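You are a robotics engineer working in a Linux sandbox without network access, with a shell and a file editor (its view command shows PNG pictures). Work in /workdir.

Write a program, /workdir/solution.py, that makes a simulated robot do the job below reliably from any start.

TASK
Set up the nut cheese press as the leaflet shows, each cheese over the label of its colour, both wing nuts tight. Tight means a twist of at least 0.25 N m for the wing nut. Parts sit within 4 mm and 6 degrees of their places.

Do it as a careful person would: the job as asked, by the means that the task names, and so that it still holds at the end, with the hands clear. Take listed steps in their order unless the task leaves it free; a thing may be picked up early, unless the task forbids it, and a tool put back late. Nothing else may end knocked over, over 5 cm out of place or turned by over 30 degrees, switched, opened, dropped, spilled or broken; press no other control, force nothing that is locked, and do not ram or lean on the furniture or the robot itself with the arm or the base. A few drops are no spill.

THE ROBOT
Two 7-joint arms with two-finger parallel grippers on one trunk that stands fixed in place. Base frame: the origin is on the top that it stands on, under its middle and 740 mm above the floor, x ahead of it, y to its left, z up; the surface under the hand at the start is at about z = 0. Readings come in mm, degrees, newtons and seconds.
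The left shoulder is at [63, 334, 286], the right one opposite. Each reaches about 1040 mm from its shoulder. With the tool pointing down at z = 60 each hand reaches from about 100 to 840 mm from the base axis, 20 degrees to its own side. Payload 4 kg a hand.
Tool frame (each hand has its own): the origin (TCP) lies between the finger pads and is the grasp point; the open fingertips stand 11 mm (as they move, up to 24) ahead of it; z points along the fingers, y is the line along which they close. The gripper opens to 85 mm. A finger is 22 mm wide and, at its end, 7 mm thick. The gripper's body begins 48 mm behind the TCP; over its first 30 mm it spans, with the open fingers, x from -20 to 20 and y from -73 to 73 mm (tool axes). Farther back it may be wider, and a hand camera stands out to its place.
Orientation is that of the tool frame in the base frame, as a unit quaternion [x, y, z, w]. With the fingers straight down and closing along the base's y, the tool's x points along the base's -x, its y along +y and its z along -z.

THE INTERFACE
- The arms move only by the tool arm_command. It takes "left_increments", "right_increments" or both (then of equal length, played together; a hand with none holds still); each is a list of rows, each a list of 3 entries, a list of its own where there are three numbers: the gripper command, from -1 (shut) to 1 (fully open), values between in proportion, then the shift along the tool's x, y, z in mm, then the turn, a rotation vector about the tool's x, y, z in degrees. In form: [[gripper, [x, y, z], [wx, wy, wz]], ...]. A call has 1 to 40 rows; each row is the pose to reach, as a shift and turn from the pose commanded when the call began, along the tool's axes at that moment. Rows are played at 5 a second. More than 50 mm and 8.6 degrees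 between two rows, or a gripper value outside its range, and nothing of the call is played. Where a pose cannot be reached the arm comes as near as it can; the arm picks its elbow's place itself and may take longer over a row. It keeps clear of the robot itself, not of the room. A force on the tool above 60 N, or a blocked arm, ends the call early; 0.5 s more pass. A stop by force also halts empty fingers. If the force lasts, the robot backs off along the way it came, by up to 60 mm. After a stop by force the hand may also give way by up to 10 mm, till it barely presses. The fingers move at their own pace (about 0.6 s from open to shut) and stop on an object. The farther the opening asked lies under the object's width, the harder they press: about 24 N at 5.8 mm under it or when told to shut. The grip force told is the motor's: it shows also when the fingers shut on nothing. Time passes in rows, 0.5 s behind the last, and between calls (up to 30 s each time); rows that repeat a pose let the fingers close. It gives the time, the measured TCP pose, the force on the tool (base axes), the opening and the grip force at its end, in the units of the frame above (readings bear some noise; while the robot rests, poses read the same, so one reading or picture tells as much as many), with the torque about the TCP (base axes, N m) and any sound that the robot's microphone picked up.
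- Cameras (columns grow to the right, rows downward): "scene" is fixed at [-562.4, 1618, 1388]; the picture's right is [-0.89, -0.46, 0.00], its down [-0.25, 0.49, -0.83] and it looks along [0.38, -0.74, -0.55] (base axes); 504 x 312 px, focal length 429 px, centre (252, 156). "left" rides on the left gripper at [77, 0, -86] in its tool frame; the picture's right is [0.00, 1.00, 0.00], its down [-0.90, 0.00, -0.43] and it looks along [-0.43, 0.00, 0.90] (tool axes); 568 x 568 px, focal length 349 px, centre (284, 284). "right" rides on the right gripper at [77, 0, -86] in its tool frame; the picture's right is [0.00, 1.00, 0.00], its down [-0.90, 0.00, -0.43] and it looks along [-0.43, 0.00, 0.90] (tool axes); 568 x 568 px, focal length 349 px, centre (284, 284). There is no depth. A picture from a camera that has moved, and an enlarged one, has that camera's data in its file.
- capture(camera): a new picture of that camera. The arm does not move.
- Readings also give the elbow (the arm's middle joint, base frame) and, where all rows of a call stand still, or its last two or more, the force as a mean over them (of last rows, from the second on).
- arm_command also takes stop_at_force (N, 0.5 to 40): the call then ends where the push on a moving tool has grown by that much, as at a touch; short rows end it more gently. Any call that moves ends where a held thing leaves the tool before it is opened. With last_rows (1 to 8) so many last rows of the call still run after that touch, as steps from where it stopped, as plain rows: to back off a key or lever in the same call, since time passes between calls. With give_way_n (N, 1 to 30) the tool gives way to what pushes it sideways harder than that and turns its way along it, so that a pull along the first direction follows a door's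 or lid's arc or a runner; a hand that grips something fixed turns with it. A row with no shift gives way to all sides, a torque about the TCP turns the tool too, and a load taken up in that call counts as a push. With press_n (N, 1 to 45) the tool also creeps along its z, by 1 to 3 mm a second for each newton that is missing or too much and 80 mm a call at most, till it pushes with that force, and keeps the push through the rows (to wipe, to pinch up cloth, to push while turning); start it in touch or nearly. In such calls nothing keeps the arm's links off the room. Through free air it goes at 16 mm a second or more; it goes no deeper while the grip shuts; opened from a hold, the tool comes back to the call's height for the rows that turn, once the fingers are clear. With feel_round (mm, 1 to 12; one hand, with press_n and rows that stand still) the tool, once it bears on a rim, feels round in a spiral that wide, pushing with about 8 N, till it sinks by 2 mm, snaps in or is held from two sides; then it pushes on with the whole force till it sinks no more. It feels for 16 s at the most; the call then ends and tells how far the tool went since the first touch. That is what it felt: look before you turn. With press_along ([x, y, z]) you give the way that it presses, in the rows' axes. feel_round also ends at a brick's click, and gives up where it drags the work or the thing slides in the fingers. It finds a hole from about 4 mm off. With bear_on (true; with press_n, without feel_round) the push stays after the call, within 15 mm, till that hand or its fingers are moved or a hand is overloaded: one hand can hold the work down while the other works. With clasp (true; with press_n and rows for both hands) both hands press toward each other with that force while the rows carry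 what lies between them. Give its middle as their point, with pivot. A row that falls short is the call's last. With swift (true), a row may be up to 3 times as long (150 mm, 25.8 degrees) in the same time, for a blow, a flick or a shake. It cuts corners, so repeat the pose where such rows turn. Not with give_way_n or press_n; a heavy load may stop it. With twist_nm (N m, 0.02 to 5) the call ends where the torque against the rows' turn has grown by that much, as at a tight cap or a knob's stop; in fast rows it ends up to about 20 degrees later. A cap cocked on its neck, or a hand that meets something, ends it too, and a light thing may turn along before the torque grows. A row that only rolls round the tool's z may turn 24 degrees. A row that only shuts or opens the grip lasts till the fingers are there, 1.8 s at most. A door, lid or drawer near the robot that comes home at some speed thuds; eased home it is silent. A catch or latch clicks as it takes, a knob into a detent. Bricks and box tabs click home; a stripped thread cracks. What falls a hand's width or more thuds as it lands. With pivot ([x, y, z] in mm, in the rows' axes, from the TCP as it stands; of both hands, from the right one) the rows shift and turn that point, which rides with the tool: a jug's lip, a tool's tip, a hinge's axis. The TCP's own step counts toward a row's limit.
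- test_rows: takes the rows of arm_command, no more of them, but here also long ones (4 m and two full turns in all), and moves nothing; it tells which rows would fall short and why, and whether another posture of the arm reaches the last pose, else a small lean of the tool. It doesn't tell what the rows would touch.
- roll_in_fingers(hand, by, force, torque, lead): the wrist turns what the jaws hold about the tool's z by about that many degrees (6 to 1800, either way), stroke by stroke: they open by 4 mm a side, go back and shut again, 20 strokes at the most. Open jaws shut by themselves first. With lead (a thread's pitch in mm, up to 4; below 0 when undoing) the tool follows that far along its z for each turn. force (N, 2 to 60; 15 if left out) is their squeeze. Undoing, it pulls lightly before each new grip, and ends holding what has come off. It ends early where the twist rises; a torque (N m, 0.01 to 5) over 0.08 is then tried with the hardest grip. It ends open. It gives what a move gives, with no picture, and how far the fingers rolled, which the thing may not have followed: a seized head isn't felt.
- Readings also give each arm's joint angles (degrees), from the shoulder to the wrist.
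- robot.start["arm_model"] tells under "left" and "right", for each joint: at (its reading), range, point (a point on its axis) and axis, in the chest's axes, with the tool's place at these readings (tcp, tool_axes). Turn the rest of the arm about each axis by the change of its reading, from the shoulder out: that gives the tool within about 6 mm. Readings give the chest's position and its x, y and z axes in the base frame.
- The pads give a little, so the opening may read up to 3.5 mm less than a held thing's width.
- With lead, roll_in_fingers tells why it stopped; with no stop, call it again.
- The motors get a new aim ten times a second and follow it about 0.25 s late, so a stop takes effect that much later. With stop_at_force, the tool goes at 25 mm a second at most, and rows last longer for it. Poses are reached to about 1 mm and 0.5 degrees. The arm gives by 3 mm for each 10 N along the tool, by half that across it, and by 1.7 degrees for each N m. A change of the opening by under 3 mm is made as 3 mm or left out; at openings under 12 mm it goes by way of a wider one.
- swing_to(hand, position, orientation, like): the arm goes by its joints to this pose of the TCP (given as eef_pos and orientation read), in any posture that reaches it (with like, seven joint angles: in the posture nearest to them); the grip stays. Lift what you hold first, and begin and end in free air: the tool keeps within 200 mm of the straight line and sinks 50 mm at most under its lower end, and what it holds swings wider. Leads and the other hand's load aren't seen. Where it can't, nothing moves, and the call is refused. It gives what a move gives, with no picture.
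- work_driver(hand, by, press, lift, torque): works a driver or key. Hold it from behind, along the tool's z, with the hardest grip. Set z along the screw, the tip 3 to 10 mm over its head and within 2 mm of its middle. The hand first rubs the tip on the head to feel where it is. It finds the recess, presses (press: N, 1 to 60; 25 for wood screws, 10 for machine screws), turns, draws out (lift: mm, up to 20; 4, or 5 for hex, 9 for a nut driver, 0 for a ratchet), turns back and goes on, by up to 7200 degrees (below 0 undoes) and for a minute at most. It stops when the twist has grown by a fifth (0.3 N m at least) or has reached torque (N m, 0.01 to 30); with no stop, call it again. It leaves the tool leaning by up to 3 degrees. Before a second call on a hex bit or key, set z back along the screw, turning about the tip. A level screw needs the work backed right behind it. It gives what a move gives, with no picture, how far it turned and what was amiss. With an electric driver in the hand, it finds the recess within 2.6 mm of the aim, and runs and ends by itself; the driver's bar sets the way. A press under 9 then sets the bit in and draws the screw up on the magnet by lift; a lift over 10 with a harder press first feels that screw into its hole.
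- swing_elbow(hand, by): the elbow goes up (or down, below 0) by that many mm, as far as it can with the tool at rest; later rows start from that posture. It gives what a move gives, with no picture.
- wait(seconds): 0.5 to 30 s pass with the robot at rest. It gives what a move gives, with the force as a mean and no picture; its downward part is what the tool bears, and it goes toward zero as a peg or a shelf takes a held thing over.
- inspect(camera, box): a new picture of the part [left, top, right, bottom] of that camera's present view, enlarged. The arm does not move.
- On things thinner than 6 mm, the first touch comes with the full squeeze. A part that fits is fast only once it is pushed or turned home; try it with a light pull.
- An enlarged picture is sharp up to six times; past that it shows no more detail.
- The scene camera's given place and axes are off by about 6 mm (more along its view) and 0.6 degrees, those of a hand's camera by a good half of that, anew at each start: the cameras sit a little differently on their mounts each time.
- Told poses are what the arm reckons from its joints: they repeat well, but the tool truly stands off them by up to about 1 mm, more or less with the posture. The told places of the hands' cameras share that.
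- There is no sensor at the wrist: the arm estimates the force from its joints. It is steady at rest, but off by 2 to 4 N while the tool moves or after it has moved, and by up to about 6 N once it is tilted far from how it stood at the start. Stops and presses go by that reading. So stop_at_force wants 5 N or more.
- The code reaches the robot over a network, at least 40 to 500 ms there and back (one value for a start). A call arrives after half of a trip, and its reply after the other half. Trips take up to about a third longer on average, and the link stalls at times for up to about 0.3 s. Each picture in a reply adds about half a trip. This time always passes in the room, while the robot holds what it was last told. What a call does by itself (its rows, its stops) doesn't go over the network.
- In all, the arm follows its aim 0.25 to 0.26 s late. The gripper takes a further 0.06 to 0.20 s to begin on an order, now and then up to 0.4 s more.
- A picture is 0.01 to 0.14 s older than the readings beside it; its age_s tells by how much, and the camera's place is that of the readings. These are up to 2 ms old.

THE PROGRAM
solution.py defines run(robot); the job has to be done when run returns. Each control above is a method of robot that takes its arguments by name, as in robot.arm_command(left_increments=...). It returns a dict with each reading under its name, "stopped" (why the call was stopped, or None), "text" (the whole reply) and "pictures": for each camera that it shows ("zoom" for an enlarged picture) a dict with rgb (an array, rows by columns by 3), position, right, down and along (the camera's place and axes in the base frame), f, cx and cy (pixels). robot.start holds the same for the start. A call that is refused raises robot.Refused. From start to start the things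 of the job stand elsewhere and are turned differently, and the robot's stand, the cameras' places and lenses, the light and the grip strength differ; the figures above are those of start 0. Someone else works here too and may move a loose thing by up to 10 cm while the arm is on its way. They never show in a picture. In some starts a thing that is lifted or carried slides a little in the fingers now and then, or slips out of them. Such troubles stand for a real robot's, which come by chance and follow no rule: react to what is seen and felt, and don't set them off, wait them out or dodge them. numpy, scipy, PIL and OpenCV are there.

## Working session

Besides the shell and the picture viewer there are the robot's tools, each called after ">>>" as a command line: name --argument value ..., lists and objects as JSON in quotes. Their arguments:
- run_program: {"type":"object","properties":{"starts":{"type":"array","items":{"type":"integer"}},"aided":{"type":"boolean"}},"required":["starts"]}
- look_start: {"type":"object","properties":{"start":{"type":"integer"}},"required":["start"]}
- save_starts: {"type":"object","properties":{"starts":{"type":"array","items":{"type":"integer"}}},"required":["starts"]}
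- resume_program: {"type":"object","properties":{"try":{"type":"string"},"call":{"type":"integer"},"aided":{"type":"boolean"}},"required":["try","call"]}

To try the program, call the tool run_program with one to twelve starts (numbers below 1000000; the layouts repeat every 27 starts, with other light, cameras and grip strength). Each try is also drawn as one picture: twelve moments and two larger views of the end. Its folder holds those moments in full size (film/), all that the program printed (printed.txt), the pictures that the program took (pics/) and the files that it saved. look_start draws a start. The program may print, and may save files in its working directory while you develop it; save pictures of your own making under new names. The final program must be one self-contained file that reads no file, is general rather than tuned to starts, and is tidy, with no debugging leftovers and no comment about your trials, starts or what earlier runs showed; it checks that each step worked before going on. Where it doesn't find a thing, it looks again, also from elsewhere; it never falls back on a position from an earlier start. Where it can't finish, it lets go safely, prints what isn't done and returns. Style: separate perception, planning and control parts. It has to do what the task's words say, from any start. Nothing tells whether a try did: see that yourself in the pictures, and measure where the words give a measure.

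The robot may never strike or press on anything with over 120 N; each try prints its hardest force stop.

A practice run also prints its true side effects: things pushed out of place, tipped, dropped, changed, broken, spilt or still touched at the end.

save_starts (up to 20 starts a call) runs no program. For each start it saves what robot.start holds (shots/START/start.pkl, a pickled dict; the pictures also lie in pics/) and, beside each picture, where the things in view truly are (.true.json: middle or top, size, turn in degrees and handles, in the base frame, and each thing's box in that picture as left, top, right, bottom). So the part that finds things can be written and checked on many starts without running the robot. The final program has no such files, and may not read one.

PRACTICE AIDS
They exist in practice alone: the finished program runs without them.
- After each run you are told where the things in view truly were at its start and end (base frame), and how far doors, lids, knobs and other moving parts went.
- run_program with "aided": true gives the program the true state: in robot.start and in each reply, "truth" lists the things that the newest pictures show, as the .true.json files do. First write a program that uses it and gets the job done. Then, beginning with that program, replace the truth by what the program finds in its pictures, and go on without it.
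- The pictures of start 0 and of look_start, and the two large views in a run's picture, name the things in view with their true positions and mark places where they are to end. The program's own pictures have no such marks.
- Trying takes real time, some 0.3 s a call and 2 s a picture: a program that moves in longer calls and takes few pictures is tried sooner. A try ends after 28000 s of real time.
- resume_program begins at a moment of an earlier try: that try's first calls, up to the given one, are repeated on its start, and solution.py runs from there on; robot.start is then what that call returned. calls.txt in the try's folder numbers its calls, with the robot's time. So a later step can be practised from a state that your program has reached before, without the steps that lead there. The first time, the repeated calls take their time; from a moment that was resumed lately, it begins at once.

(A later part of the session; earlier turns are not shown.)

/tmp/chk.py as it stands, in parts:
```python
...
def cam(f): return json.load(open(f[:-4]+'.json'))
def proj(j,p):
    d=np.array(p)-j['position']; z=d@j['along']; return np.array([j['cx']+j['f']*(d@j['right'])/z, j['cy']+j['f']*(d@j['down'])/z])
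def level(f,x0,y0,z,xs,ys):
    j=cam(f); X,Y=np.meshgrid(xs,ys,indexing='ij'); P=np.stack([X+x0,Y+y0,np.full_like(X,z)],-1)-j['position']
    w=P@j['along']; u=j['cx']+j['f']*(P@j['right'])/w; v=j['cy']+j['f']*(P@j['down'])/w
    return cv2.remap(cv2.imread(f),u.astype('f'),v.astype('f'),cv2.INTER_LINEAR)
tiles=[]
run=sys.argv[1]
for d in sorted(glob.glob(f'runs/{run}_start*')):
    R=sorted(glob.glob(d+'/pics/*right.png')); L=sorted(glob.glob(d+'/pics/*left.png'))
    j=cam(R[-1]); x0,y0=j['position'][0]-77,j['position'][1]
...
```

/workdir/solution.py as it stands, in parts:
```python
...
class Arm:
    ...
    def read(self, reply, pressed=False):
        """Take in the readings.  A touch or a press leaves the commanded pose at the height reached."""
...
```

View /tmp/m.png

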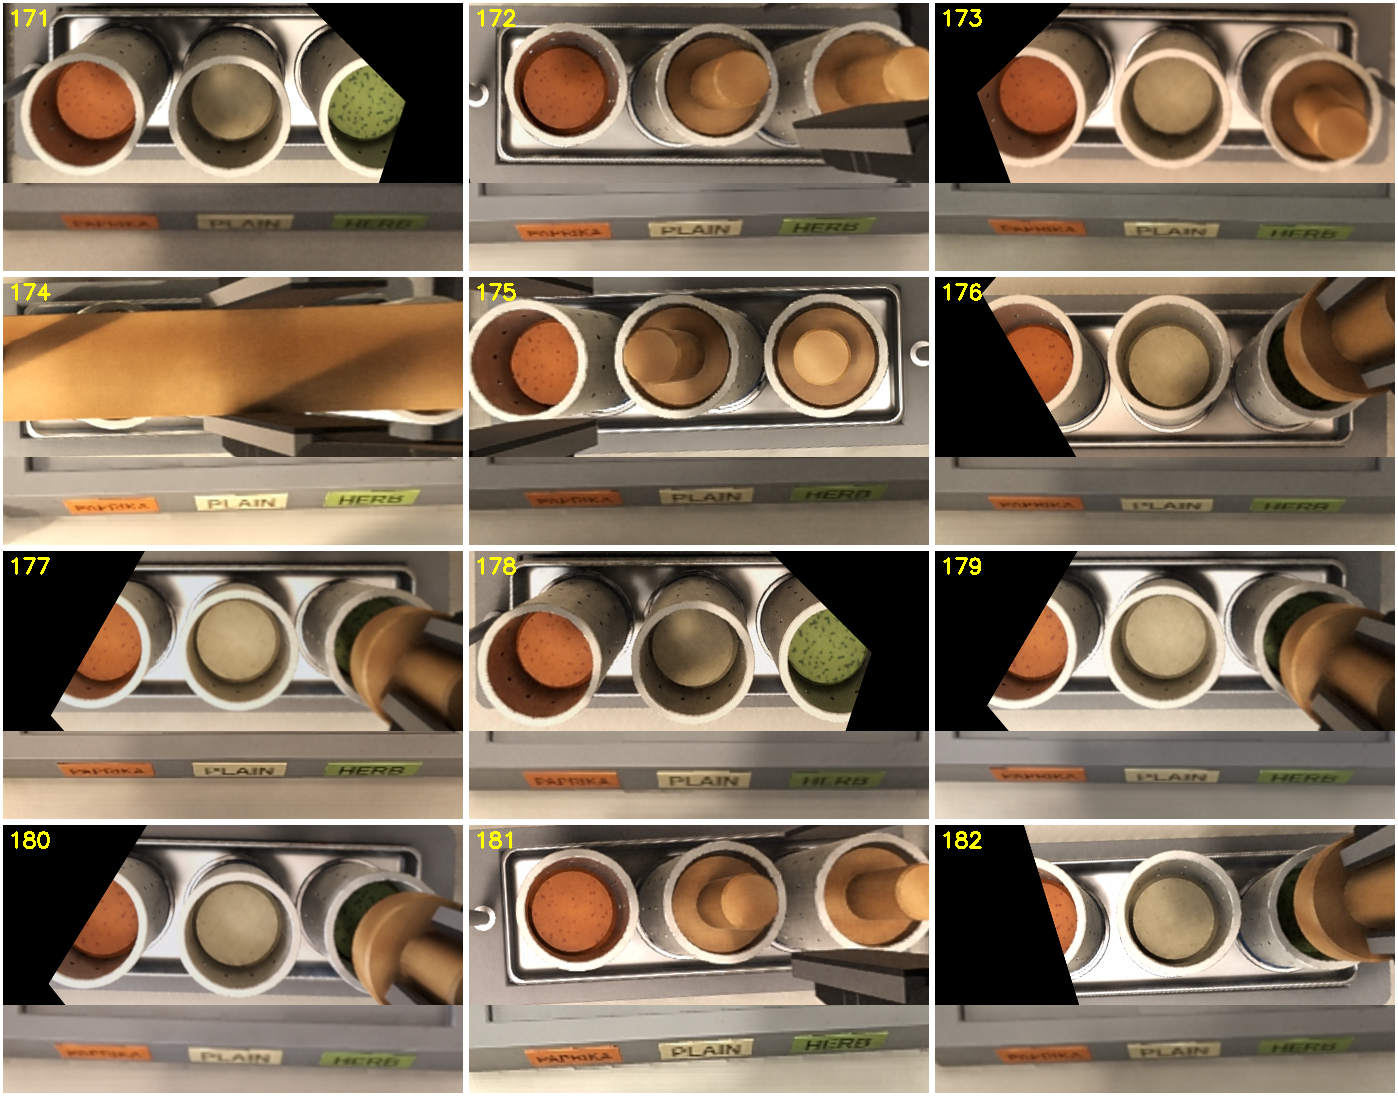

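```bash
cd /workdir; python - <<'E'
import glob,cv2,json,numpy as np
src=open('/tmp/chk.py').read().split('tiles=[]')[0]; exec(src)
rows=[]
for s in (172,174,175,181):
    d=f'runs/045_start{s}'; R=sorted(glob.glob(d+'/pics/*right.png')); j=cam(R[-1]); x0,y0=j['position'][0]-77,j['position'][1]
    near=[f for f in R[5:] if abs(cam(f)['position'][1]-y0)<135 and cam(f)['position'][2]<262][:8]
    ims=[level(f,x0,y0,54.,np.arange(45,-45,-.6),np.arange(115,-115,-.6)) for f in near[3:7]]
    cv2.putText(ims[0],str(s),(5,22),0,0.7,(0,255,255),2); rows.append(np.hstack([cv2.copyMakeBorder(t,3,3,3,3,0,value=(255,255,255)) for t in ims]))
cv2.imwrite('/tmp/m.png',np.vstack(rows))
E
cmp solution.py runs/045_start171/solution.py && echo same; grep -n "#" solution.py | grep -v "^[0-9]*:# ====\|# ----" | cut -c1-170; grep -niE "trial[s ]|start [0-9]|earlier run|debug|truth" solution.py | cut -c1-140 | head -20; sed -n 1,30p solution.py
```

```text
same
248:SLOTS = (-65.5, 0.0, 65.5)      # along the pan: its three rings, and the slab's three labels
249:RODS = (-116.0, 116.0)          # along the slab
256:RAILS = Shape([block((84, 136), (y - 4, y + 4), (TRAY_FLOOR, 16)) for y in (-60, 60)])    # on the bar's tray
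548:        if thing.shape is NUT:      # seen from above its wings match any straight rim
606:    if part.shape is BAR:       # the pads keep it square, whatever slight twist the picture shows
982:# How a part is held: its width there; the openings to come down with, to let go with and to ask for when squeezing;
983:# and, best first, the heights of the fingertips on it and the tool's offsets along it, pitches, rolls and depths.
984:# `aside` moves the hold off the part's axis and `spin` turns it round that; `ease` is the lean from which the part
985:# still falls upright.
996:    BAR: Grip(32, 50, 44, 0, (2.5, 7), (-34, -24, 0)),      # off its middle, so that the camera sees a hole
1000:# A part with little room round it is taken in any way that does for moving it to a free place.
1004:          Grip(4, 14, 14, 0, (9.5,), (0, 20, -20, 40, -40), ASKEW, (-5,), aside=36)],       # by a wall
1006:            Grip(54, 62, 62, 49, (2, 4), (0, 8, -8), ASKEW, ASKEW)],       # by its rim
1013:          Grip(5, 18, 18, 0, (13,), (12, -12), STEEP[:5])],      # by a wing
1015:# One that has tipped over is taken across its widest place and at a slant, so that the wrist can stand it up.
1025:# One that lies alongside something is taken by its ends.
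1159:    detour = {50: 0, 30: 100, 13.5: 1000}       # by room round the part: how much farther it is worth going for more
1433:# Stances from which each hand surveys its side of the counter, further ones for what those don't show,
1434:# the areas that it searches, and what it is to find there.
1448:# Before a part goes on a rod it is held to one side, so that the camera sees the rod's end.
1451:TWIST, PROOF_TWIST = 0.45, 0.35     # N m: to tighten a nut with, and to try it with afterwards
1805:        if part.shape is PAN:       # it has to pass between the rods, with little room at its ends
566:        trial = Thing(thing.name, thing.shape, nudged(thing.pose, *np.reshape(step, (2, 3)), thing.shape.middle))
840:                trial = settled(guess, views, others, leeway((4, 4, 4), (18, 4, 2), guess.pose[:3, :3]))
843:                trial = settled(guess, views, others, freedom_of(guess))
881:                trial = self.at_rest(guess, views, others)
"""Set up the nut cheese press.

The parts go on in the leaflet's order: drip pan, drain plates, moulds, cheeses (each over its label),
plungers, bar, springs and wing nuts.  The program has five sections:

  shapes      the geometry of the parts and of the hand
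  perception  finds the parts by fitting their edges to the hand cameras' pictures
  planning    chooses grasps and paths on a height map of what has been found
  control     moves the arms, with guarded approaches
  job         the steps of the leaflet, each checked before the next begins

Lengths are in mm, angles in degrees, poses are 4 x 4 matrices in the base frame.
"""
import collections
import contextlib
import copy
import functools
import itertools

import cv2
import numpy as np
from scipy.linalg import block_diag
from scipy.optimize import linear_sum_assignment
from scipy.spatial import cKDTree
from scipy.spatial.transform import Rotation

UP = np.array([0.0, 0.0, 1.0])


def rigid(position=(0, 0, 0), turn=(0, 0, 0)):
```

View /tmp/m.png

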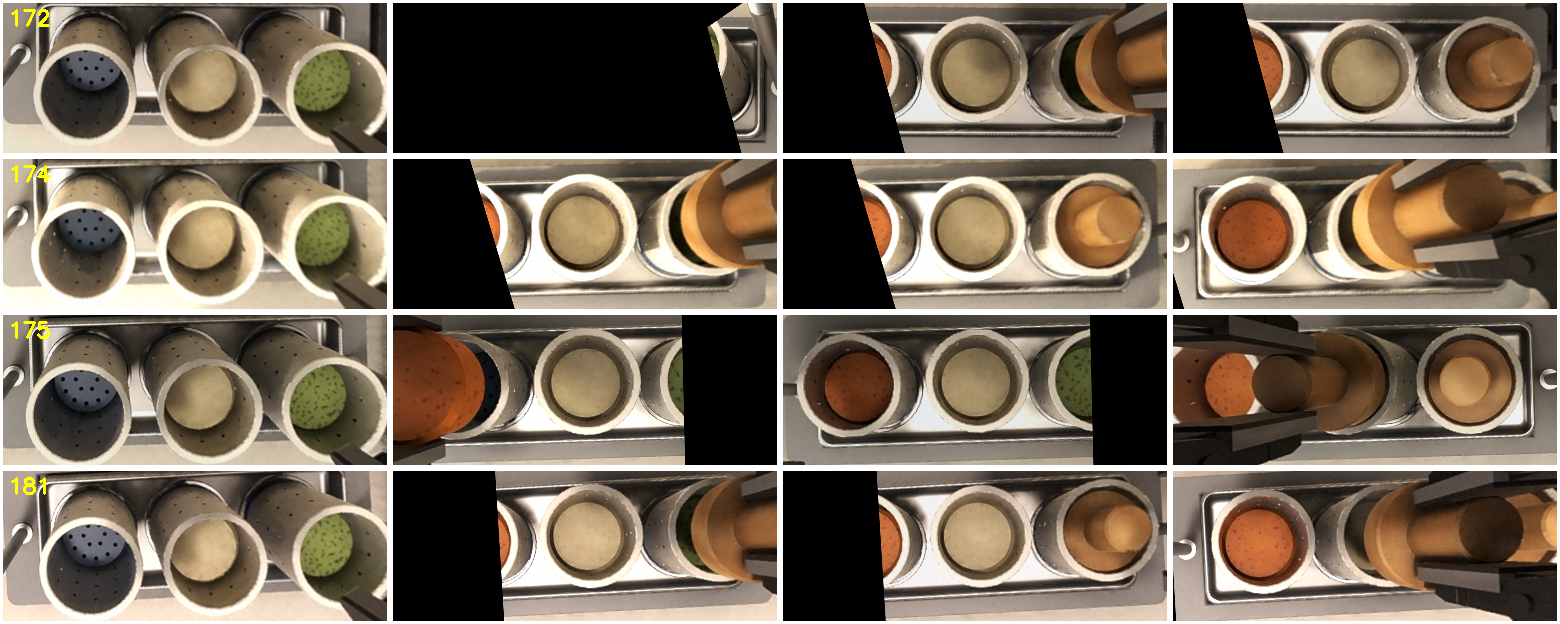

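>>> run_program --starts '[183,184,185,186,187,188,189,190,191,192,193,194]'

```text
start 183: the program ran to its end; ended at 1089 s after 410 calls; force stops 0; side effects: none; picture: runs/046_start183/film.png
truly, at the start (base frame, mm): press slab middle [392.0, -21.0, 78.0], turned -79.0 degrees; drip pan middle [449.0, 287.0, 13.0], turned -88.0 degrees; drain plate middle [357.0, 369.0, 11.0], turned -88.0 degrees; cheese mould middle [270.0, 367.0, 28.0], turned -88.0 degrees; paprika nut cheese middle [270.0, -320.0, 16.0], turned -90.0 degrees; press plunger middle [348.0, -235.0, 24.0], turned -90.0 degrees; drain plate middle [359.0, 284.0, 11.0], turned -88.0 degrees; cheese mould middle [272.0, 282.0, 28.0], turned -88.0 degrees; plain nut cheese middle [270.0, -405.0, 16.0], turned -90.0 degrees; press plunger middle [348.0, -320.0, 24.0], turned -90.0 degrees; drain plate middle [361.0, 199.0, 11.0], turned -88.0 degrees; cheese mould middle [274.0, 197.0, 28.0], turned -88.0 degrees; herb nut cheese middle [270.0, -235.0, 16.0], turned -90.0 degrees; press plunger middle [348.0, -405.0, 24.0], turned -90.0 degrees; press bar middle [480.0, -320.0, 24.0], turned -90.0 degrees; press spring middle [505.0, -65.0, 15.0], turned 79.0 degrees
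truly, at the end (base frame, mm): press slab middle [392.0, -21.0, 78.0], turned -78.0 degrees; drip pan middle [393.0, -20.0, 28.0], turned 102.0 degrees; drain plate middle [380.0, 44.0, 30.0], turned -76.0 degrees; cheese mould middle [381.0, 44.0, 55.0], turned -92.0 degrees; press plunger middle [406.0, -84.0, 81.0], turned -92.0 degrees; drain plate middle [393.0, -20.0, 30.0], turned -91.0 degrees; cheese mould middle [393.0, -19.0, 55.0], turned -61.0 degrees; press plunger middle [393.0, -18.0, 81.0], turned -91.0 degrees; drain plate middle [407.0, -85.0, 30.0], turned 28.0 degrees; cheese mould middle [406.0, -84.0, 55.0], turned -77.0 degrees; press plunger middle [380.0, 44.0, 81.0], turned -91.0 degrees; press bar middle [393.0, -21.0, 109.0], turned -78.0 degrees; wing nut middle [416.0, -135.0, 158.0], turned -67.0 degrees; wing nut middle [369.0, 93.0, 157.0], turned -1.0 degrees; cheese tray middle [370.0, -320.0, 8.0], turned -90.0 degrees; mould tray middle [364.0, 285.0, 7.0], turned -88.0 degrees
Trying again: the fingers missed the wing nut
Trying again: stopped in row 9 (right hand): the held thing left the tool; the commanded pose is now the measured one
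The press is set up, with both wing nuts tight.

start 184: the program ran to its end; ended at 774 s after 367 calls; force stops 0; side effects: none; picture: runs/046_start184/film.png
truly, at the start (base frame, mm): press slab middle [370.0, -16.0, 78.0], turned -94.0 degrees; drip pan middle [451.0, 296.0, 13.0], turned -90.0 degrees; drain plate middle [361.0, 380.0, 11.0], turned -90.0 degrees; cheese mould middle [274.0, 380.0, 28.0], turned -90.0 degrees; paprika nut cheese middle [270.0, -320.0, 16.0], turned -90.0 degrees; press plunger middle [348.0, -235.0, 24.0], turned -90.0 degrees; drain plate middle [361.0, 295.0, 11.0], turned -90.0 degrees; cheese mould middle [274.0, 295.0, 28.0], turned -90.0 degrees; plain nut cheese middle [270.0, -405.0, 16.0], turned -90.0 degrees; press plunger middle [348.0, -320.0, 24.0], turned -90.0 degrees; drain plate middle [362.0, 210.0, 11.0], turned -90.0 degrees; cheese mould middle [275.0, 210.0, 28.0], turned -90.0 degrees; herb nut cheese middle [270.0, -235.0, 16.0], turned -90.0 degrees; press plunger middle [348.0, -405.0, 24.0], turned -90.0 degrees; press bar middle [493.0, -363.0, 24.0], turned 95.0 degrees; press spring middle [466.0, 37.0, 15.0], turned 103.0 degrees
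truly, at the end (base frame, mm): press slab middle [370.0, -16.0, 78.0], turned -94.0 degrees; drip pan middle [370.0, -17.0, 28.0], turned -94.0 degrees; drain plate middle [375.0, 49.0, 30.0], turned -79.0 degrees; cheese mould middle [375.0, 49.0, 55.0], turned -108.0 degrees; drain plate middle [370.0, -16.0, 30.0], turned -94.0 degrees; cheese mould middle [370.0, -16.0, 55.0], turned -79.0 degrees; drain plate middle [366.0, -82.0, 30.0], turned -93.0 degrees; cheese mould middle [365.0, -82.0, 55.0], turned -94.0 degrees; press bar middle [370.0, -15.0, 109.0], turned 86.0 degrees; press spring middle [378.0, 100.0, 131.0], turned 99.0 degrees; cheese tray middle [370.0, -320.0, 8.0], turned -90.0 degrees; mould tray middle [366.0, 295.0, 7.0], turned -90.0 degrees; kitchen roll middle [660.0, 370.0, 115.0], turned -120.0 degrees; lid middle [665.0, -490.0, 126.0], turned -105.0 degrees; stoneware jar middle [665.0, -490.0, 61.0], turned -105.0 degrees; napkin middle [386.0, -644.0, 19.0], its own corners [[339.0, -664.0, 1.0], [288.0, -597.0, 1.0], [383.0, -563.0, 1.0], [474.0, -733.0, 1.0]], 26% lying open
The press is set up, with both wing nuts tight.

start 185: the program ran to its end; ended at 914 s after 416 calls; force stops 0; side effects: none; picture: runs/046_start185/film.png
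truly, at the start (base frame, mm): press slab middle [381.0, -14.0, 78.0], turned -95.0 degrees; drip pan middle [455.0, 280.0, 13.0], turned -90.0 degrees; drain plate middle [365.0, 365.0, 11.0], turned -90.0 degrees; cheese mould middle [278.0, 365.0, 28.0], turned -90.0 degrees; paprika nut cheese middle [266.0, -321.0, 16.0], turned -91.0 degrees; press plunger middle [345.0, -237.0, 24.0], turned -91.0 degrees; drain plate middle [365.0, 280.0, 11.0], turned -90.0 degrees; cheese mould middle [278.0, 280.0, 28.0], turned -90.0 degrees; plain nut cheese middle [265.0, -405.0, 16.0], turned -91.0 degrees; press plunger middle [344.0, -322.0, 24.0], turned -91.0 degrees; drain plate middle [365.0, 195.0, 11.0], turned -90.0 degrees; cheese mould middle [278.0, 195.0, 28.0], turned -90.0 degrees; herb nut cheese middle [267.0, -236.0, 16.0], turned -91.0 degrees; press plunger middle [343.0, -407.0, 24.0], turned -91.0 degrees; press bar middle [476.0, -323.0, 24.0], turned -91.0 degrees; press spring middle [492.0, -114.0, 15.0], turned 120.0 degrees
truly, at the end (base frame, mm): press slab middle [381.0, -14.0, 78.0], turned -96.0 degrees; drip pan middle [380.0, -14.0, 28.0], turned -96.0 degrees; drain plate middle [388.0, 52.0, 30.0], turned 99.0 degrees; cheese mould middle [388.0, 52.0, 55.0], turned -110.0 degrees; press plunger middle [375.0, -79.0, 81.0], turned -98.0 degrees; drain plate middle [381.0, -14.0, 30.0], turned -96.0 degrees; cheese mould middle [381.0, -13.0, 55.0], turned -129.0 degrees; press plunger middle [381.0, -12.0, 81.0], turned -98.0 degrees; drain plate middle [374.0, -80.0, 30.0], turned -96.0 degrees; cheese mould middle [375.0, -80.0, 55.0], turned 144.0 degrees; press plunger middle [388.0, 52.0, 81.0], turned -98.0 degrees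; press bar middle [381.0, -14.0, 109.0], turned -95.0 degrees; press spring middle [370.0, -129.0, 132.0], turned -163.0 degrees; press spring middle [392.0, 102.0, 131.0], turned -96.0 degrees; wing nut middle [369.0, -129.0, 158.0], turned -56.0 degrees; wing nut middle [392.0, 102.0, 157.0], turned -44.0 degrees
Trying again: stopped in row 7 (left hand): the held thing left the tool; the commanded pose is now the measured one
Trying again: the fingers met something at the cheese
The press is set up, with both wing nuts tight.

start 186: the program ran to its end; ended at 860 s after 386 calls; force stops 0; side effects: none; picture: runs/046_start186/film.png
truly, at the start (base frame, mm): press slab middle [345.0, -20.0, 78.0], turned -90.0 degrees; drip pan middle [445.0, 303.0, 13.0], turned -86.0 degrees; paprika nut cheese middle [270.0, -320.0, 16.0], turned -90.0 degrees; press plunger middle [348.0, -235.0, 24.0], turned -90.0 degrees; plain nut cheese middle [270.0, -405.0, 16.0], turned -90.0 degrees; press plunger middle [348.0, -320.0, 24.0], turned -90.0 degrees; drain plate middle [362.0, 212.0, 11.0], turned -86.0 degrees; cheese mould middle [275.0, 206.0, 28.0], turned -86.0 degrees; herb nut cheese middle [270.0, -235.0, 16.0], turned -90.0 degrees; press plunger middle [348.0, -405.0, 24.0], turned -90.0 degrees; press bar middle [460.0, -242.0, 23.0], turned 91.0 degrees; press spring middle [510.0, -142.0, 15.0], turned -68.0 degrees; press spring middle [418.0, -270.0, 19.0], turned -90.0 degrees; wing nut middle [418.0, -338.0, 15.0], turned -90.0 degrees; wing nut middle [418.0, -412.0, 15.0], turned -90.0 degrees; lid middle [665.0, -490.0, 126.0], turned -105.0 degrees
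truly, at the end (base frame, mm): press slab middle [344.0, -20.0, 78.0], turned -90.0 degrees; drip pan middle [344.0, -21.0, 28.0], turned -90.0 degrees; drain plate middle [345.0, 46.0, 30.0], turned 94.0 degrees; cheese mould middle [345.0, 46.0, 55.0], turned -116.0 degrees; press plunger middle [344.0, -86.0, 81.0], turned -87.0 degrees; drain plate middle [344.0, -21.0, 30.0], turned -86.0 degrees; cheese mould middle [344.0, -20.0, 55.0], turned -56.0 degrees; press plunger middle [343.0, -19.0, 81.0], turned -88.0 degrees; drain plate middle [344.0, -86.0, 30.0], turned -86.0 degrees; cheese mould middle [344.0, -86.0, 55.0], turned -88.0 degrees; press plunger middle [345.0, 47.0, 81.0], turned -86.0 degrees; press bar middle [344.0, -19.0, 109.0], turned 90.0 degrees; press spring middle [344.0, 96.0, 131.0], turned -82.0 degrees; press spring middle [344.0, -135.0, 132.0], turned -99.0 degrees; wing nut middle [344.0, -136.0, 158.0], turned -58.0 degrees; wing nut middle [344.0, 96.0, 157.0], turned -35.0 degrees
Trying again: the fingers met something at the drip pan
The press is set up, with both wing nuts tight.

start 187: the program ran to its end; ended at 905 s after 372 calls; force stops 0; side effects: none; picture: runs/046_start187/film.png
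truly, at the start (base frame, mm): press slab middle [345.0, -20.0, 78.0], turned -90.0 degrees; drip pan middle [442.0, 304.0, 13.0], turned -95.0 degrees; drain plate middle [359.0, 396.0, 11.0], turned -95.0 degrees; cheese mould middle [272.0, 403.0, 28.0], turned -95.0 degrees; paprika nut cheese middle [270.0, -320.0, 16.0], turned -90.0 degrees; press plunger middle [348.0, -235.0, 24.0], turned -90.0 degrees; drain plate middle [352.0, 311.0, 11.0], turned -95.0 degrees; cheese mould middle [265.0, 318.0, 28.0], turned -95.0 degrees; plain nut cheese middle [270.0, -405.0, 16.0], turned -90.0 degrees; press plunger middle [348.0, -320.0, 24.0], turned -90.0 degrees; drain plate middle [345.0, 227.0, 11.0], turned -95.0 degrees; cheese mould middle [258.0, 234.0, 28.0], turned -95.0 degrees; herb nut cheese middle [270.0, -235.0, 16.0], turned -90.0 degrees; press plunger middle [348.0, -405.0, 24.0], turned -90.0 degrees; press bar middle [472.0, -386.0, 24.0], turned 92.0 degrees; press spring middle [433.0, -70.0, 15.0], turned 43.0 degrees
truly, at the end (base frame, mm): press slab middle [345.0, -20.0, 78.0], turned -90.0 degrees; drip pan middle [346.0, -21.0, 28.0], turned -90.0 degrees; drain plate middle [346.0, 45.0, 30.0], turned -79.0 degrees; cheese mould middle [347.0, 46.0, 55.0], turned 175.0 degrees; press plunger middle [346.0, -84.0, 81.0], turned -92.0 degrees; drain plate middle [345.0, -20.0, 30.0], turned -94.0 degrees; cheese mould middle [345.0, -20.0, 55.0], turned -65.0 degrees; press plunger middle [346.0, -20.0, 81.0], turned -92.0 degrees; drain plate middle [345.0, -86.0, 30.0], turned -110.0 degrees; cheese mould middle [345.0, -85.0, 55.0], turned -80.0 degrees; press plunger middle [347.0, 47.0, 80.0], turned -93.0 degrees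; press bar middle [345.0, -19.0, 109.0], turned 90.0 degrees; wing nut middle [345.0, -136.0, 158.0], turned 122.0 degrees; wing nut middle [345.0, 96.0, 157.0], turned -74.0 degrees; cheese tray middle [370.0, -320.0, 8.0], turned -90.0 degrees; mould tray middle [357.0, 311.0, 7.0], turned -95.0 degrees
The press is set up, with both wing nuts tight.

start 188: the program ran to its end; ended at 793 s after 370 calls; force stops 0; side effects: none; picture: runs/046_start188/film.png
truly, at the start (base frame, mm): press slab middle [371.0, -12.0, 78.0], turned -84.0 degrees; drip pan middle [436.0, 298.0, 13.0], turned -86.0 degrees; drain plate middle [341.0, 377.0, 11.0], turned -86.0 degrees; cheese mould middle [254.0, 371.0, 28.0], turned -86.0 degrees; paprika nut cheese middle [264.0, -323.0, 16.0], turned -90.0 degrees; press plunger middle [342.0, -238.0, 24.0], turned -90.0 degrees; drain plate middle [346.0, 292.0, 11.0], turned -86.0 degrees; cheese mould middle [260.0, 286.0, 28.0], turned -86.0 degrees; plain nut cheese middle [264.0, -408.0, 16.0], turned -90.0 degrees; press plunger middle [342.0, -323.0, 24.0], turned -90.0 degrees; drain plate middle [352.0, 207.0, 11.0], turned -86.0 degrees; cheese mould middle [265.0, 201.0, 28.0], turned -86.0 degrees; herb nut cheese middle [264.0, -238.0, 16.0], turned -90.0 degrees; press plunger middle [342.0, -408.0, 24.0], turned -90.0 degrees; press bar middle [474.0, -323.0, 24.0], turned -90.0 degrees; press spring middle [433.0, -234.0, 19.0], turned 16.0 degrees
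truly, at the end (base frame, mm): press slab middle [369.0, -12.0, 78.0], turned -85.0 degrees; drip pan middle [369.0, -13.0, 28.0], turned -85.0 degrees; drain plate middle [364.0, 53.0, 30.0], turned -96.0 degrees; cheese mould middle [364.0, 53.0, 55.0], turned -142.0 degrees; press plunger middle [376.0, -77.0, 81.0], turned -100.0 degrees; drain plate middle [370.0, -12.0, 30.0], turned -81.0 degrees; cheese mould middle [370.0, -12.0, 55.0], turned -96.0 degrees; press plunger middle [370.0, -12.0, 81.0], turned -87.0 degrees; cheese mould middle [376.0, -77.0, 55.0], turned -5.0 degrees; press plunger middle [364.0, 53.0, 81.0], turned -86.0 degrees; press bar middle [370.0, -11.0, 109.0], turned -85.0 degrees; wing nut middle [379.0, -128.0, 158.0], turned 119.0 degrees; wing nut middle [360.0, 104.0, 157.0], turned -35.0 degrees; cheese tray middle [364.0, -323.0, 8.0], turned -90.0 degrees; mould tray middle [351.0, 292.0, 7.0], turned -86.0 degrees; kitchen roll middle [660.0, 370.0, 115.0], turned -120.0 degrees
The press is set up, with both wing nuts tight.

start 189: the program ran to its end; ended at 978 s after 397 calls; force stops 0; side effects: none; picture: runs/046_start189/film.png
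truly, at the start (base frame, mm): press slab middle [382.0, -23.0, 78.0], turned -97.0 degrees; drip pan middle [451.0, 273.0, 13.0], turned -89.0 degrees; drain plate middle [359.0, 356.0, 11.0], turned -89.0 degrees; cheese mould middle [272.0, 355.0, 28.0], turned -89.0 degrees; paprika nut cheese middle [270.0, -320.0, 16.0], turned -90.0 degrees; press plunger middle [348.0, -235.0, 24.0], turned -90.0 degrees; drain plate middle [361.0, 271.0, 11.0], turned -89.0 degrees; cheese mould middle [274.0, 270.0, 28.0], turned -89.0 degrees; plain nut cheese middle [270.0, -405.0, 16.0], turned -90.0 degrees; press plunger middle [348.0, -320.0, 24.0], turned -90.0 degrees; drain plate middle [362.0, 186.0, 11.0], turned -89.0 degrees; cheese mould middle [275.0, 185.0, 28.0], turned -89.0 degrees; herb nut cheese middle [270.0, -235.0, 16.0], turned -90.0 degrees; press plunger middle [348.0, -405.0, 24.0], turned -90.0 degrees; press bar middle [536.0, -415.0, 14.0], turned 90.0 degrees; press spring middle [496.0, -100.0, 15.0], turned -166.0 degrees
truly, at the end (base frame, mm): press slab middle [381.0, -24.0, 78.0], turned -97.0 degrees; drip pan middle [382.0, -24.0, 28.0], turned -97.0 degrees; drain plate middle [390.0, 40.0, 30.0], turned 99.0 degrees; cheese mould middle [389.0, 41.0, 55.0], turned -110.0 degrees; press plunger middle [373.0, -89.0, 81.0], turned -136.0 degrees; drain plate middle [382.0, -24.0, 30.0], turned -97.0 degrees; cheese mould middle [381.0, -24.0, 55.0], turned -81.0 degrees; press plunger middle [380.0, -25.0, 81.0], turned -80.0 degrees; drain plate middle [374.0, -89.0, 30.0], turned -96.0 degrees; cheese mould middle [373.0, -89.0, 55.0], turned -81.0 degrees; press plunger middle [389.0, 41.0, 80.0], turned -94.0 degrees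; press bar middle [381.0, -24.0, 108.0], turned 83.0 degrees; wing nut middle [367.0, -139.0, 158.0], turned 112.0 degrees; wing nut middle [395.0, 92.0, 157.0], turned -170.0 degrees; cheese tray middle [370.0, -320.0, 8.0], turned -90.0 degrees; mould tray middle [366.0, 271.0, 7.0], turned -89.0 degrees
Trying again: the plunger is not where it was
The press is set up, with both wing nuts tight.

start 190: the program ran to its end; ended at 917 s after 367 calls; force stops 0; side effects: none; picture: runs/046_start190/film.png
truly, at the start (base frame, mm): press slab middle [345.0, -20.0, 78.0], turned -90.0 degrees; drip pan middle [444.0, 309.0, 13.0], turned -85.0 degrees; drain plate middle [347.0, 386.0, 11.0], turned -85.0 degrees; cheese mould middle [260.0, 378.0, 28.0], turned -85.0 degrees; paprika nut cheese middle [270.0, -320.0, 16.0], turned -90.0 degrees; press plunger middle [348.0, -235.0, 24.0], turned -90.0 degrees; drain plate middle [354.0, 301.0, 11.0], turned -85.0 degrees; cheese mould middle [267.0, 294.0, 28.0], turned -85.0 degrees; plain nut cheese middle [270.0, -405.0, 16.0], turned -90.0 degrees; press plunger middle [348.0, -320.0, 24.0], turned -90.0 degrees; drain plate middle [361.0, 216.0, 11.0], turned -85.0 degrees; cheese mould middle [274.0, 209.0, 28.0], turned -85.0 degrees; herb nut cheese middle [270.0, -235.0, 16.0], turned -90.0 degrees; press plunger middle [348.0, -405.0, 24.0], turned -90.0 degrees; press bar middle [480.0, -320.0, 24.0], turned -90.0 degrees; press spring middle [449.0, -111.0, 15.0], turned -116.0 degrees
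truly, at the end (base frame, mm): press slab middle [345.0, -20.0, 78.0], turned -90.0 degrees; drip pan middle [344.0, -20.0, 28.0], turned -90.0 degrees; drain plate middle [345.0, 45.0, 30.0], turned -85.0 degrees; cheese mould middle [345.0, 46.0, 55.0], turned -115.0 degrees; drain plate middle [344.0, -20.0, 30.0], turned -100.0 degrees; cheese mould middle [345.0, -20.0, 55.0], turned -85.0 degrees; drain plate middle [345.0, -85.0, 30.0], turned -101.0 degrees; cheese mould middle [345.0, -86.0, 55.0], turned -86.0 degrees; press bar middle [345.0, -20.0, 109.0], turned -90.0 degrees; press spring middle [346.0, -135.0, 132.0], turned -113.0 degrees; wing nut middle [345.0, -136.0, 158.0], turned 122.0 degrees; cheese tray middle [370.0, -320.0, 8.0], turned -90.0 degrees; mould tray middle [359.0, 301.0, 7.0], turned -85.0 degrees; kitchen roll middle [660.0, 370.0, 115.0], turned -120.0 degrees; lid middle [665.0, -490.0, 126.0], turned -105.0 degrees; stoneware jar middle [665.0, -490.0, 61.0], turned -105.0 degrees
The press is set up, with both wing nuts tight.

start 191: the program ran to its end; ended at 951 s after 412 calls; force stops 0; side effects: none; picture: runs/046_start191/film.png
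truly, at the start (base frame, mm): press slab middle [383.0, -27.0, 78.0], turned -84.0 degrees; drip pan middle [447.0, 284.0, 13.0], turned -90.0 degrees; drain plate middle [357.0, 369.0, 11.0], turned -90.0 degrees; cheese mould middle [270.0, 368.0, 28.0], turned -90.0 degrees; paprika nut cheese middle [270.0, -320.0, 16.0], turned -90.0 degrees; press plunger middle [348.0, -235.0, 24.0], turned -90.0 degrees; drain plate middle [357.0, 284.0, 11.0], turned -90.0 degrees; cheese mould middle [270.0, 283.0, 28.0], turned -90.0 degrees; plain nut cheese middle [270.0, -405.0, 16.0], turned -90.0 degrees; press plunger middle [348.0, -320.0, 24.0], turned -90.0 degrees; drain plate middle [357.0, 199.0, 11.0], turned -90.0 degrees; cheese mould middle [270.0, 198.0, 28.0], turned -90.0 degrees; herb nut cheese middle [270.0, -235.0, 16.0], turned -90.0 degrees; press plunger middle [348.0, -405.0, 24.0], turned -90.0 degrees; press bar middle [480.0, -320.0, 24.0], turned -90.0 degrees; press spring middle [418.0, -215.0, 19.0], turned -90.0 degrees
truly, at the end (base frame, mm): press slab middle [382.0, -27.0, 78.0], turned -84.0 degrees; drip pan middle [381.0, -28.0, 28.0], turned -84.0 degrees; drain plate middle [374.0, 37.0, 30.0], turned 97.0 degrees; cheese mould middle [374.0, 38.0, 55.0], turned -98.0 degrees; drain plate middle [382.0, -27.0, 30.0], turned -99.0 degrees; cheese mould middle [382.0, -28.0, 55.0], turned -83.0 degrees; drain plate middle [390.0, -93.0, 30.0], turned -98.0 degrees; cheese mould middle [389.0, -93.0, 55.0], turned -83.0 degrees; press bar middle [382.0, -27.0, 109.0], turned -84.0 degrees; cheese tray middle [370.0, -320.0, 8.0], turned -90.0 degrees; mould tray middle [362.0, 284.0, 7.0], turned -90.0 degrees; kitchen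 roll middle [660.0, 370.0, 115.0], turned -120.0 degrees; lid middle [665.0, -490.0, 126.0], turned -105.0 degrees; stoneware jar middle [665.0, -490.0, 61.0], turned -105.0 degrees; napkin middle [386.0, -644.0, 19.0], its own corners [[339.0, -664.0, 1.0], [288.0, -597.0, 1.0], [383.0, -563.0, 1.0], [474.0, -733.0, 1.0]], 26% lying open; lid middle [665.0, -630.0, 143.0], turned -112.0 degrees
Trying again: stopped in row 6 (right hand): the held thing left the tool; the commanded pose is now the measured one
The press is set up, with both wing nuts tight.

start 192: the program ran to its end; ended at 969 s after 391 calls; force stops 0; side effects: none; picture: runs/046_start192/film.png
truly, at the start (base frame, mm): press slab middle [345.0, -20.0, 78.0], turned -90.0 degrees; drip pan middle [455.0, 280.0, 13.0], turned -90.0 degrees; drain plate middle [365.0, 365.0, 11.0], turned -90.0 degrees; cheese mould middle [278.0, 365.0, 28.0], turned -90.0 degrees; paprika nut cheese middle [266.0, -332.0, 16.0], turned -92.0 degrees; press plunger middle [347.0, -249.0, 24.0], turned -92.0 degrees; drain plate middle [365.0, 280.0, 11.0], turned -90.0 degrees; cheese mould middle [278.0, 280.0, 28.0], turned -90.0 degrees; press plunger middle [344.0, -334.0, 24.0], turned -92.0 degrees; drain plate middle [365.0, 195.0, 11.0], turned -90.0 degrees; cheese mould middle [278.0, 195.0, 28.0], turned -90.0 degrees; herb nut cheese middle [269.0, -247.0, 16.0], turned -92.0 degrees; press plunger middle [342.0, -419.0, 24.0], turned -92.0 degrees; press bar middle [483.0, -410.0, 24.0], turned 101.0 degrees; press spring middle [474.0, -81.0, 15.0], turned -143.0 degrees; press spring middle [416.0, -286.0, 19.0], turned -92.0 degrees
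truly, at the end (base frame, mm): press slab middle [345.0, -20.0, 78.0], turned -90.0 degrees; drip pan middle [345.0, -20.0, 28.0], turned -90.0 degrees; drain plate middle [345.0, 45.0, 30.0], turned -15.0 degrees; cheese mould middle [345.0, 45.0, 55.0], turned -104.0 degrees; press plunger middle [347.0, -85.0, 81.0], turned -92.0 degrees; drain plate middle [345.0, -21.0, 30.0], turned -89.0 degrees; cheese mould middle [345.0, -20.0, 55.0], turned -75.0 degrees; press plunger middle [344.0, -20.0, 81.0], turned -92.0 degrees; drain plate middle [346.0, -87.0, 30.0], turned 165.0 degrees; cheese mould middle [346.0, -86.0, 55.0], turned -91.0 degrees; press plunger middle [345.0, 45.0, 81.0], turned -92.0 degrees; press bar middle [345.0, -20.0, 109.0], turned 90.0 degrees; wing nut middle [345.0, -136.0, 158.0], turned -60.0 degrees; wing nut middle [344.0, 96.0, 157.0], turned -19.0 degrees; cheese tray middle [366.0, -335.0, 8.0], turned -92.0 degrees; mould tray middle [370.0, 280.0, 7.0], turned -90.0 degrees
Trying again: stopped in row 8 (right hand): the held thing left the tool; the commanded pose is now the measured one
The press is set up, with both wing nuts tight.

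start 193: the program ran to its end; ended at 951 s after 424 calls; force stops 0; side effects: none; picture: runs/046_start193/film.png
truly, at the start (base frame, mm): press slab middle [345.0, -20.0, 78.0], turned -90.0 degrees; drip pan middle [442.0, 282.0, 13.0], turned -93.0 degrees; drain plate middle [357.0, 371.0, 11.0], turned -93.0 degrees; cheese mould middle [270.0, 376.0, 28.0], turned -93.0 degrees; paprika nut cheese middle [269.0, -321.0, 16.0], turned -91.0 degrees; press plunger middle [348.0, -237.0, 24.0], turned -91.0 degrees; drain plate middle [353.0, 287.0, 11.0], turned -93.0 degrees; cheese mould middle [266.0, 291.0, 28.0], turned -93.0 degrees; plain nut cheese middle [268.0, -406.0, 16.0], turned -91.0 degrees; press plunger middle [347.0, -322.0, 24.0], turned -91.0 degrees; drain plate middle [348.0, 202.0, 11.0], turned -93.0 degrees; cheese mould middle [261.0, 206.0, 28.0], turned -93.0 degrees; herb nut cheese middle [270.0, -236.0, 16.0], turned -91.0 degrees; press plunger middle [346.0, -407.0, 24.0], turned -91.0 degrees; press bar middle [507.0, -454.0, 21.0], turned -110.0 degrees; press spring middle [492.0, -77.0, 15.0], turned 27.0 degrees
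truly, at the end (base frame, mm): press slab middle [345.0, -20.0, 78.0], turned -90.0 degrees; drip pan middle [346.0, -21.0, 28.0], turned -90.0 degrees; drain plate middle [347.0, 45.0, 30.0], turned -93.0 degrees; cheese mould middle [346.0, 44.0, 55.0], turned -108.0 degrees; drain plate middle [346.0, -22.0, 30.0], turned -108.0 degrees; cheese mould middle [346.0, -21.0, 55.0], turned -59.0 degrees; drain plate middle [347.0, -87.0, 30.0], turned -108.0 degrees; cheese mould middle [347.0, -88.0, 55.0], turned -94.0 degrees; press bar middle [346.0, -20.0, 109.0], turned -90.0 degrees; cheese tray middle [369.0, -323.0, 8.0], turned -91.0 degrees; mould tray middle [358.0, 286.0, 7.0], turned -93.0 degrees; kitchen roll middle [660.0, 370.0, 115.0], turned -120.0 degrees; lid middle [665.0, -490.0, 126.0], turned -105.0 degrees; stoneware jar middle [665.0, -490.0, 61.0], turned -105.0 degrees; napkin middle [386.0, -644.0, 19.0], its own corners [[339.0, -664.0, 1.0], [288.0, -597.0, 1.0], [383.0, -563.0, 1.0], [474.0, -733.0, 1.0]], 26% lying open; lid middle [665.0, -630.0, 143.0], turned -112.0 degrees
Trying again: stopped in row 9 (right hand): the held thing left the tool; the commanded pose is now the measured one
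Trying again: the spring does not go on
The press is set up, with both wing nuts tight.

start 194: the program ran to its end; ended at 995 s after 398 calls; force stops 0; side effects: none; picture: runs/046_start194/film.png
truly, at the start (base frame, mm): press slab middle [352.0, -22.0, 78.0], turned -92.0 degrees; drip pan middle [432.0, 289.0, 13.0], turned -87.0 degrees; drain plate middle [338.0, 369.0, 11.0], turned -87.0 degrees; cheese mould middle [251.0, 364.0, 28.0], turned -87.0 degrees; paprika nut cheese middle [265.0, -328.0, 16.0], turned -92.0 degrees; press plunger middle [346.0, -247.0, 24.0], turned -92.0 degrees; drain plate middle [342.0, 284.0, 11.0], turned -87.0 degrees; cheese mould middle [256.0, 279.0, 28.0], turned -87.0 degrees; plain nut cheese middle [261.0, -413.0, 16.0], turned -92.0 degrees; press plunger middle [343.0, -332.0, 24.0], turned -92.0 degrees; drain plate middle [347.0, 199.0, 11.0], turned -87.0 degrees; cheese mould middle [260.0, 194.0, 28.0], turned -87.0 degrees; herb nut cheese middle [268.0, -243.0, 16.0], turned -92.0 degrees; press plunger middle [339.0, -416.0, 24.0], turned -92.0 degrees; press bar middle [475.0, -337.0, 24.0], turned -92.0 degrees; press spring middle [456.0, -78.0, 15.0], turned -168.0 degrees
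truly, at the end (base frame, mm): press slab middle [351.0, -22.0, 78.0], turned -92.0 degrees; drip pan middle [350.0, -23.0, 28.0], turned -92.0 degrees; drain plate middle [353.0, 42.0, 30.0], turned -88.0 degrees; cheese mould middle [353.0, 41.0, 55.0], turned -148.0 degrees; press plunger middle [350.0, -89.0, 81.0], turned -96.0 degrees; drain plate middle [351.0, -23.0, 30.0], turned -73.0 degrees; cheese mould middle [350.0, -23.0, 55.0], turned -103.0 degrees; press plunger middle [350.0, -23.0, 81.0], turned -95.0 degrees; drain plate middle [349.0, -89.0, 30.0], turned -74.0 degrees; cheese mould middle [350.0, -89.0, 55.0], turned 5.0 degrees; press plunger middle [353.0, 41.0, 81.0], turned -95.0 degrees; press bar middle [351.0, -22.0, 109.0], turned -92.0 degrees; wing nut middle [347.0, -138.0, 158.0], turned -61.0 degrees; wing nut middle [355.0, 94.0, 157.0], turned -31.0 degrees; cheese tray middle [365.0, -332.0, 8.0], turned -92.0 degrees; mould tray middle [347.0, 284.0, 7.0], turned -87.0 degrees
Trying again: the fingers met something at the drip pan
Trying again: stopped in row 5 (right hand): the held thing left the tool; the commanded pose is now the measured one
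The press is set up, with both wing nuts tight.
```

```bash
cd /workdir; python - <<'E'
import glob,cv2,json,numpy as np
src=open('/tmp/chk.py').read().split('tiles=[]')[0]; exec(src)
ims=[];rows=[]
for s in range(183,195):
    d=f'runs/046_start{s}'; R=sorted(glob.glob(d+'/pics/*right.png')); L=sorted(glob.glob(d+'/pics/*left.png'))
    im=cv2.imread(R[-1])[110:370]; cv2.putText(im,str(s),(5,25),0,0.8,(0,255,255),2); ims.append(im)
    j=cam(R[-1]); x0,y0=j['position'][0]-77,j['position'][1]
    def hue(im,c,lo,hi,smin):
        h=cv2.cvtColor(im[45:105,c-30:c+30],cv2.COLOR_BGR2HSV); return ((h[...,0]>=lo)&(h[...,0]<=hi)&(h[...,1]>smin)&(h[...,2]>60)).mean()
    near=[f for f in R[5:] if abs(cam(f)['position'][1]-y0)<150 and cam(f)['position'][2]<262]
    lv=[level(f,x0,y0,54.,np.arange(45,-45,-.6),np.arange(115,-115,-.6)) for f in near]
    lit=lambda im,c:(im[45:105,c-30:c+30].max(2)>25).mean()
    g=[k for k,im in enumerate(lv) if hue(im,301,28,70,60)>0.3]
    a=lv[max(g,key=lambda k:hue(lv[k],301,28,70,60)+0.3*hue(lv[k],192,10,30,30)+0.02*k)]
    b=max(lv[:14],key=lambda im:hue(im,82,0,11,140)+0.3*hue(im,192,17,30,30))
    lab=level(L[2],x0-52,y0,12.,np.arange(22,-22,-.6),np.arange(115,-115,-.6))
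    t=np.vstack([a,b,lab]); cv2.putText(t,str(s),(5,22),0,0.7,(0,255,255),2); rows.append(cv2.copyMakeBorder(t,3,3,3,3,0,value=(255,255,255)))
cv2.imwrite('/tmp/m.png',np.vstack([np.hstack(ims[i:i+3]) for i in range(0,12,3)]))
cv2.imwrite('/tmp/m2.png',np.vstack([np.hstack(rows[i:i+4]) for i in range(0,12,4)]))
E
cmp solution.py runs/046_start183/solution.py && cmp solution.py dev/final.py && echo same; cat runs/04[56]_start*/printed.txt | cut -c1-200 | sed 's/row [0-9]* ([a-z]* hand)/row/' | sort | uniq -c; grep -l "Trying" runs/04[56]_start*/printed.txt | wc -l
```

```text
same
     24 The press is set up, with both wing nuts tight.
      6 Trying again: stopped in row: the held thing left the tool; the commanded pose is now the measured one
      1 Trying again: the cheese is not where it was
      2 Trying again: the fingers met something at the cheese
      2 Trying again: the fingers met something at the drip pan
      1 Trying again: the fingers missed the drain plate
      1 Trying again: the fingers missed the plunger
      1 Trying again: the fingers missed the spring
      1 Trying again: the fingers missed the wing nut
      1 Trying again: the plunger is not where it was
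      1 Trying again: the spring does not go on
13
```

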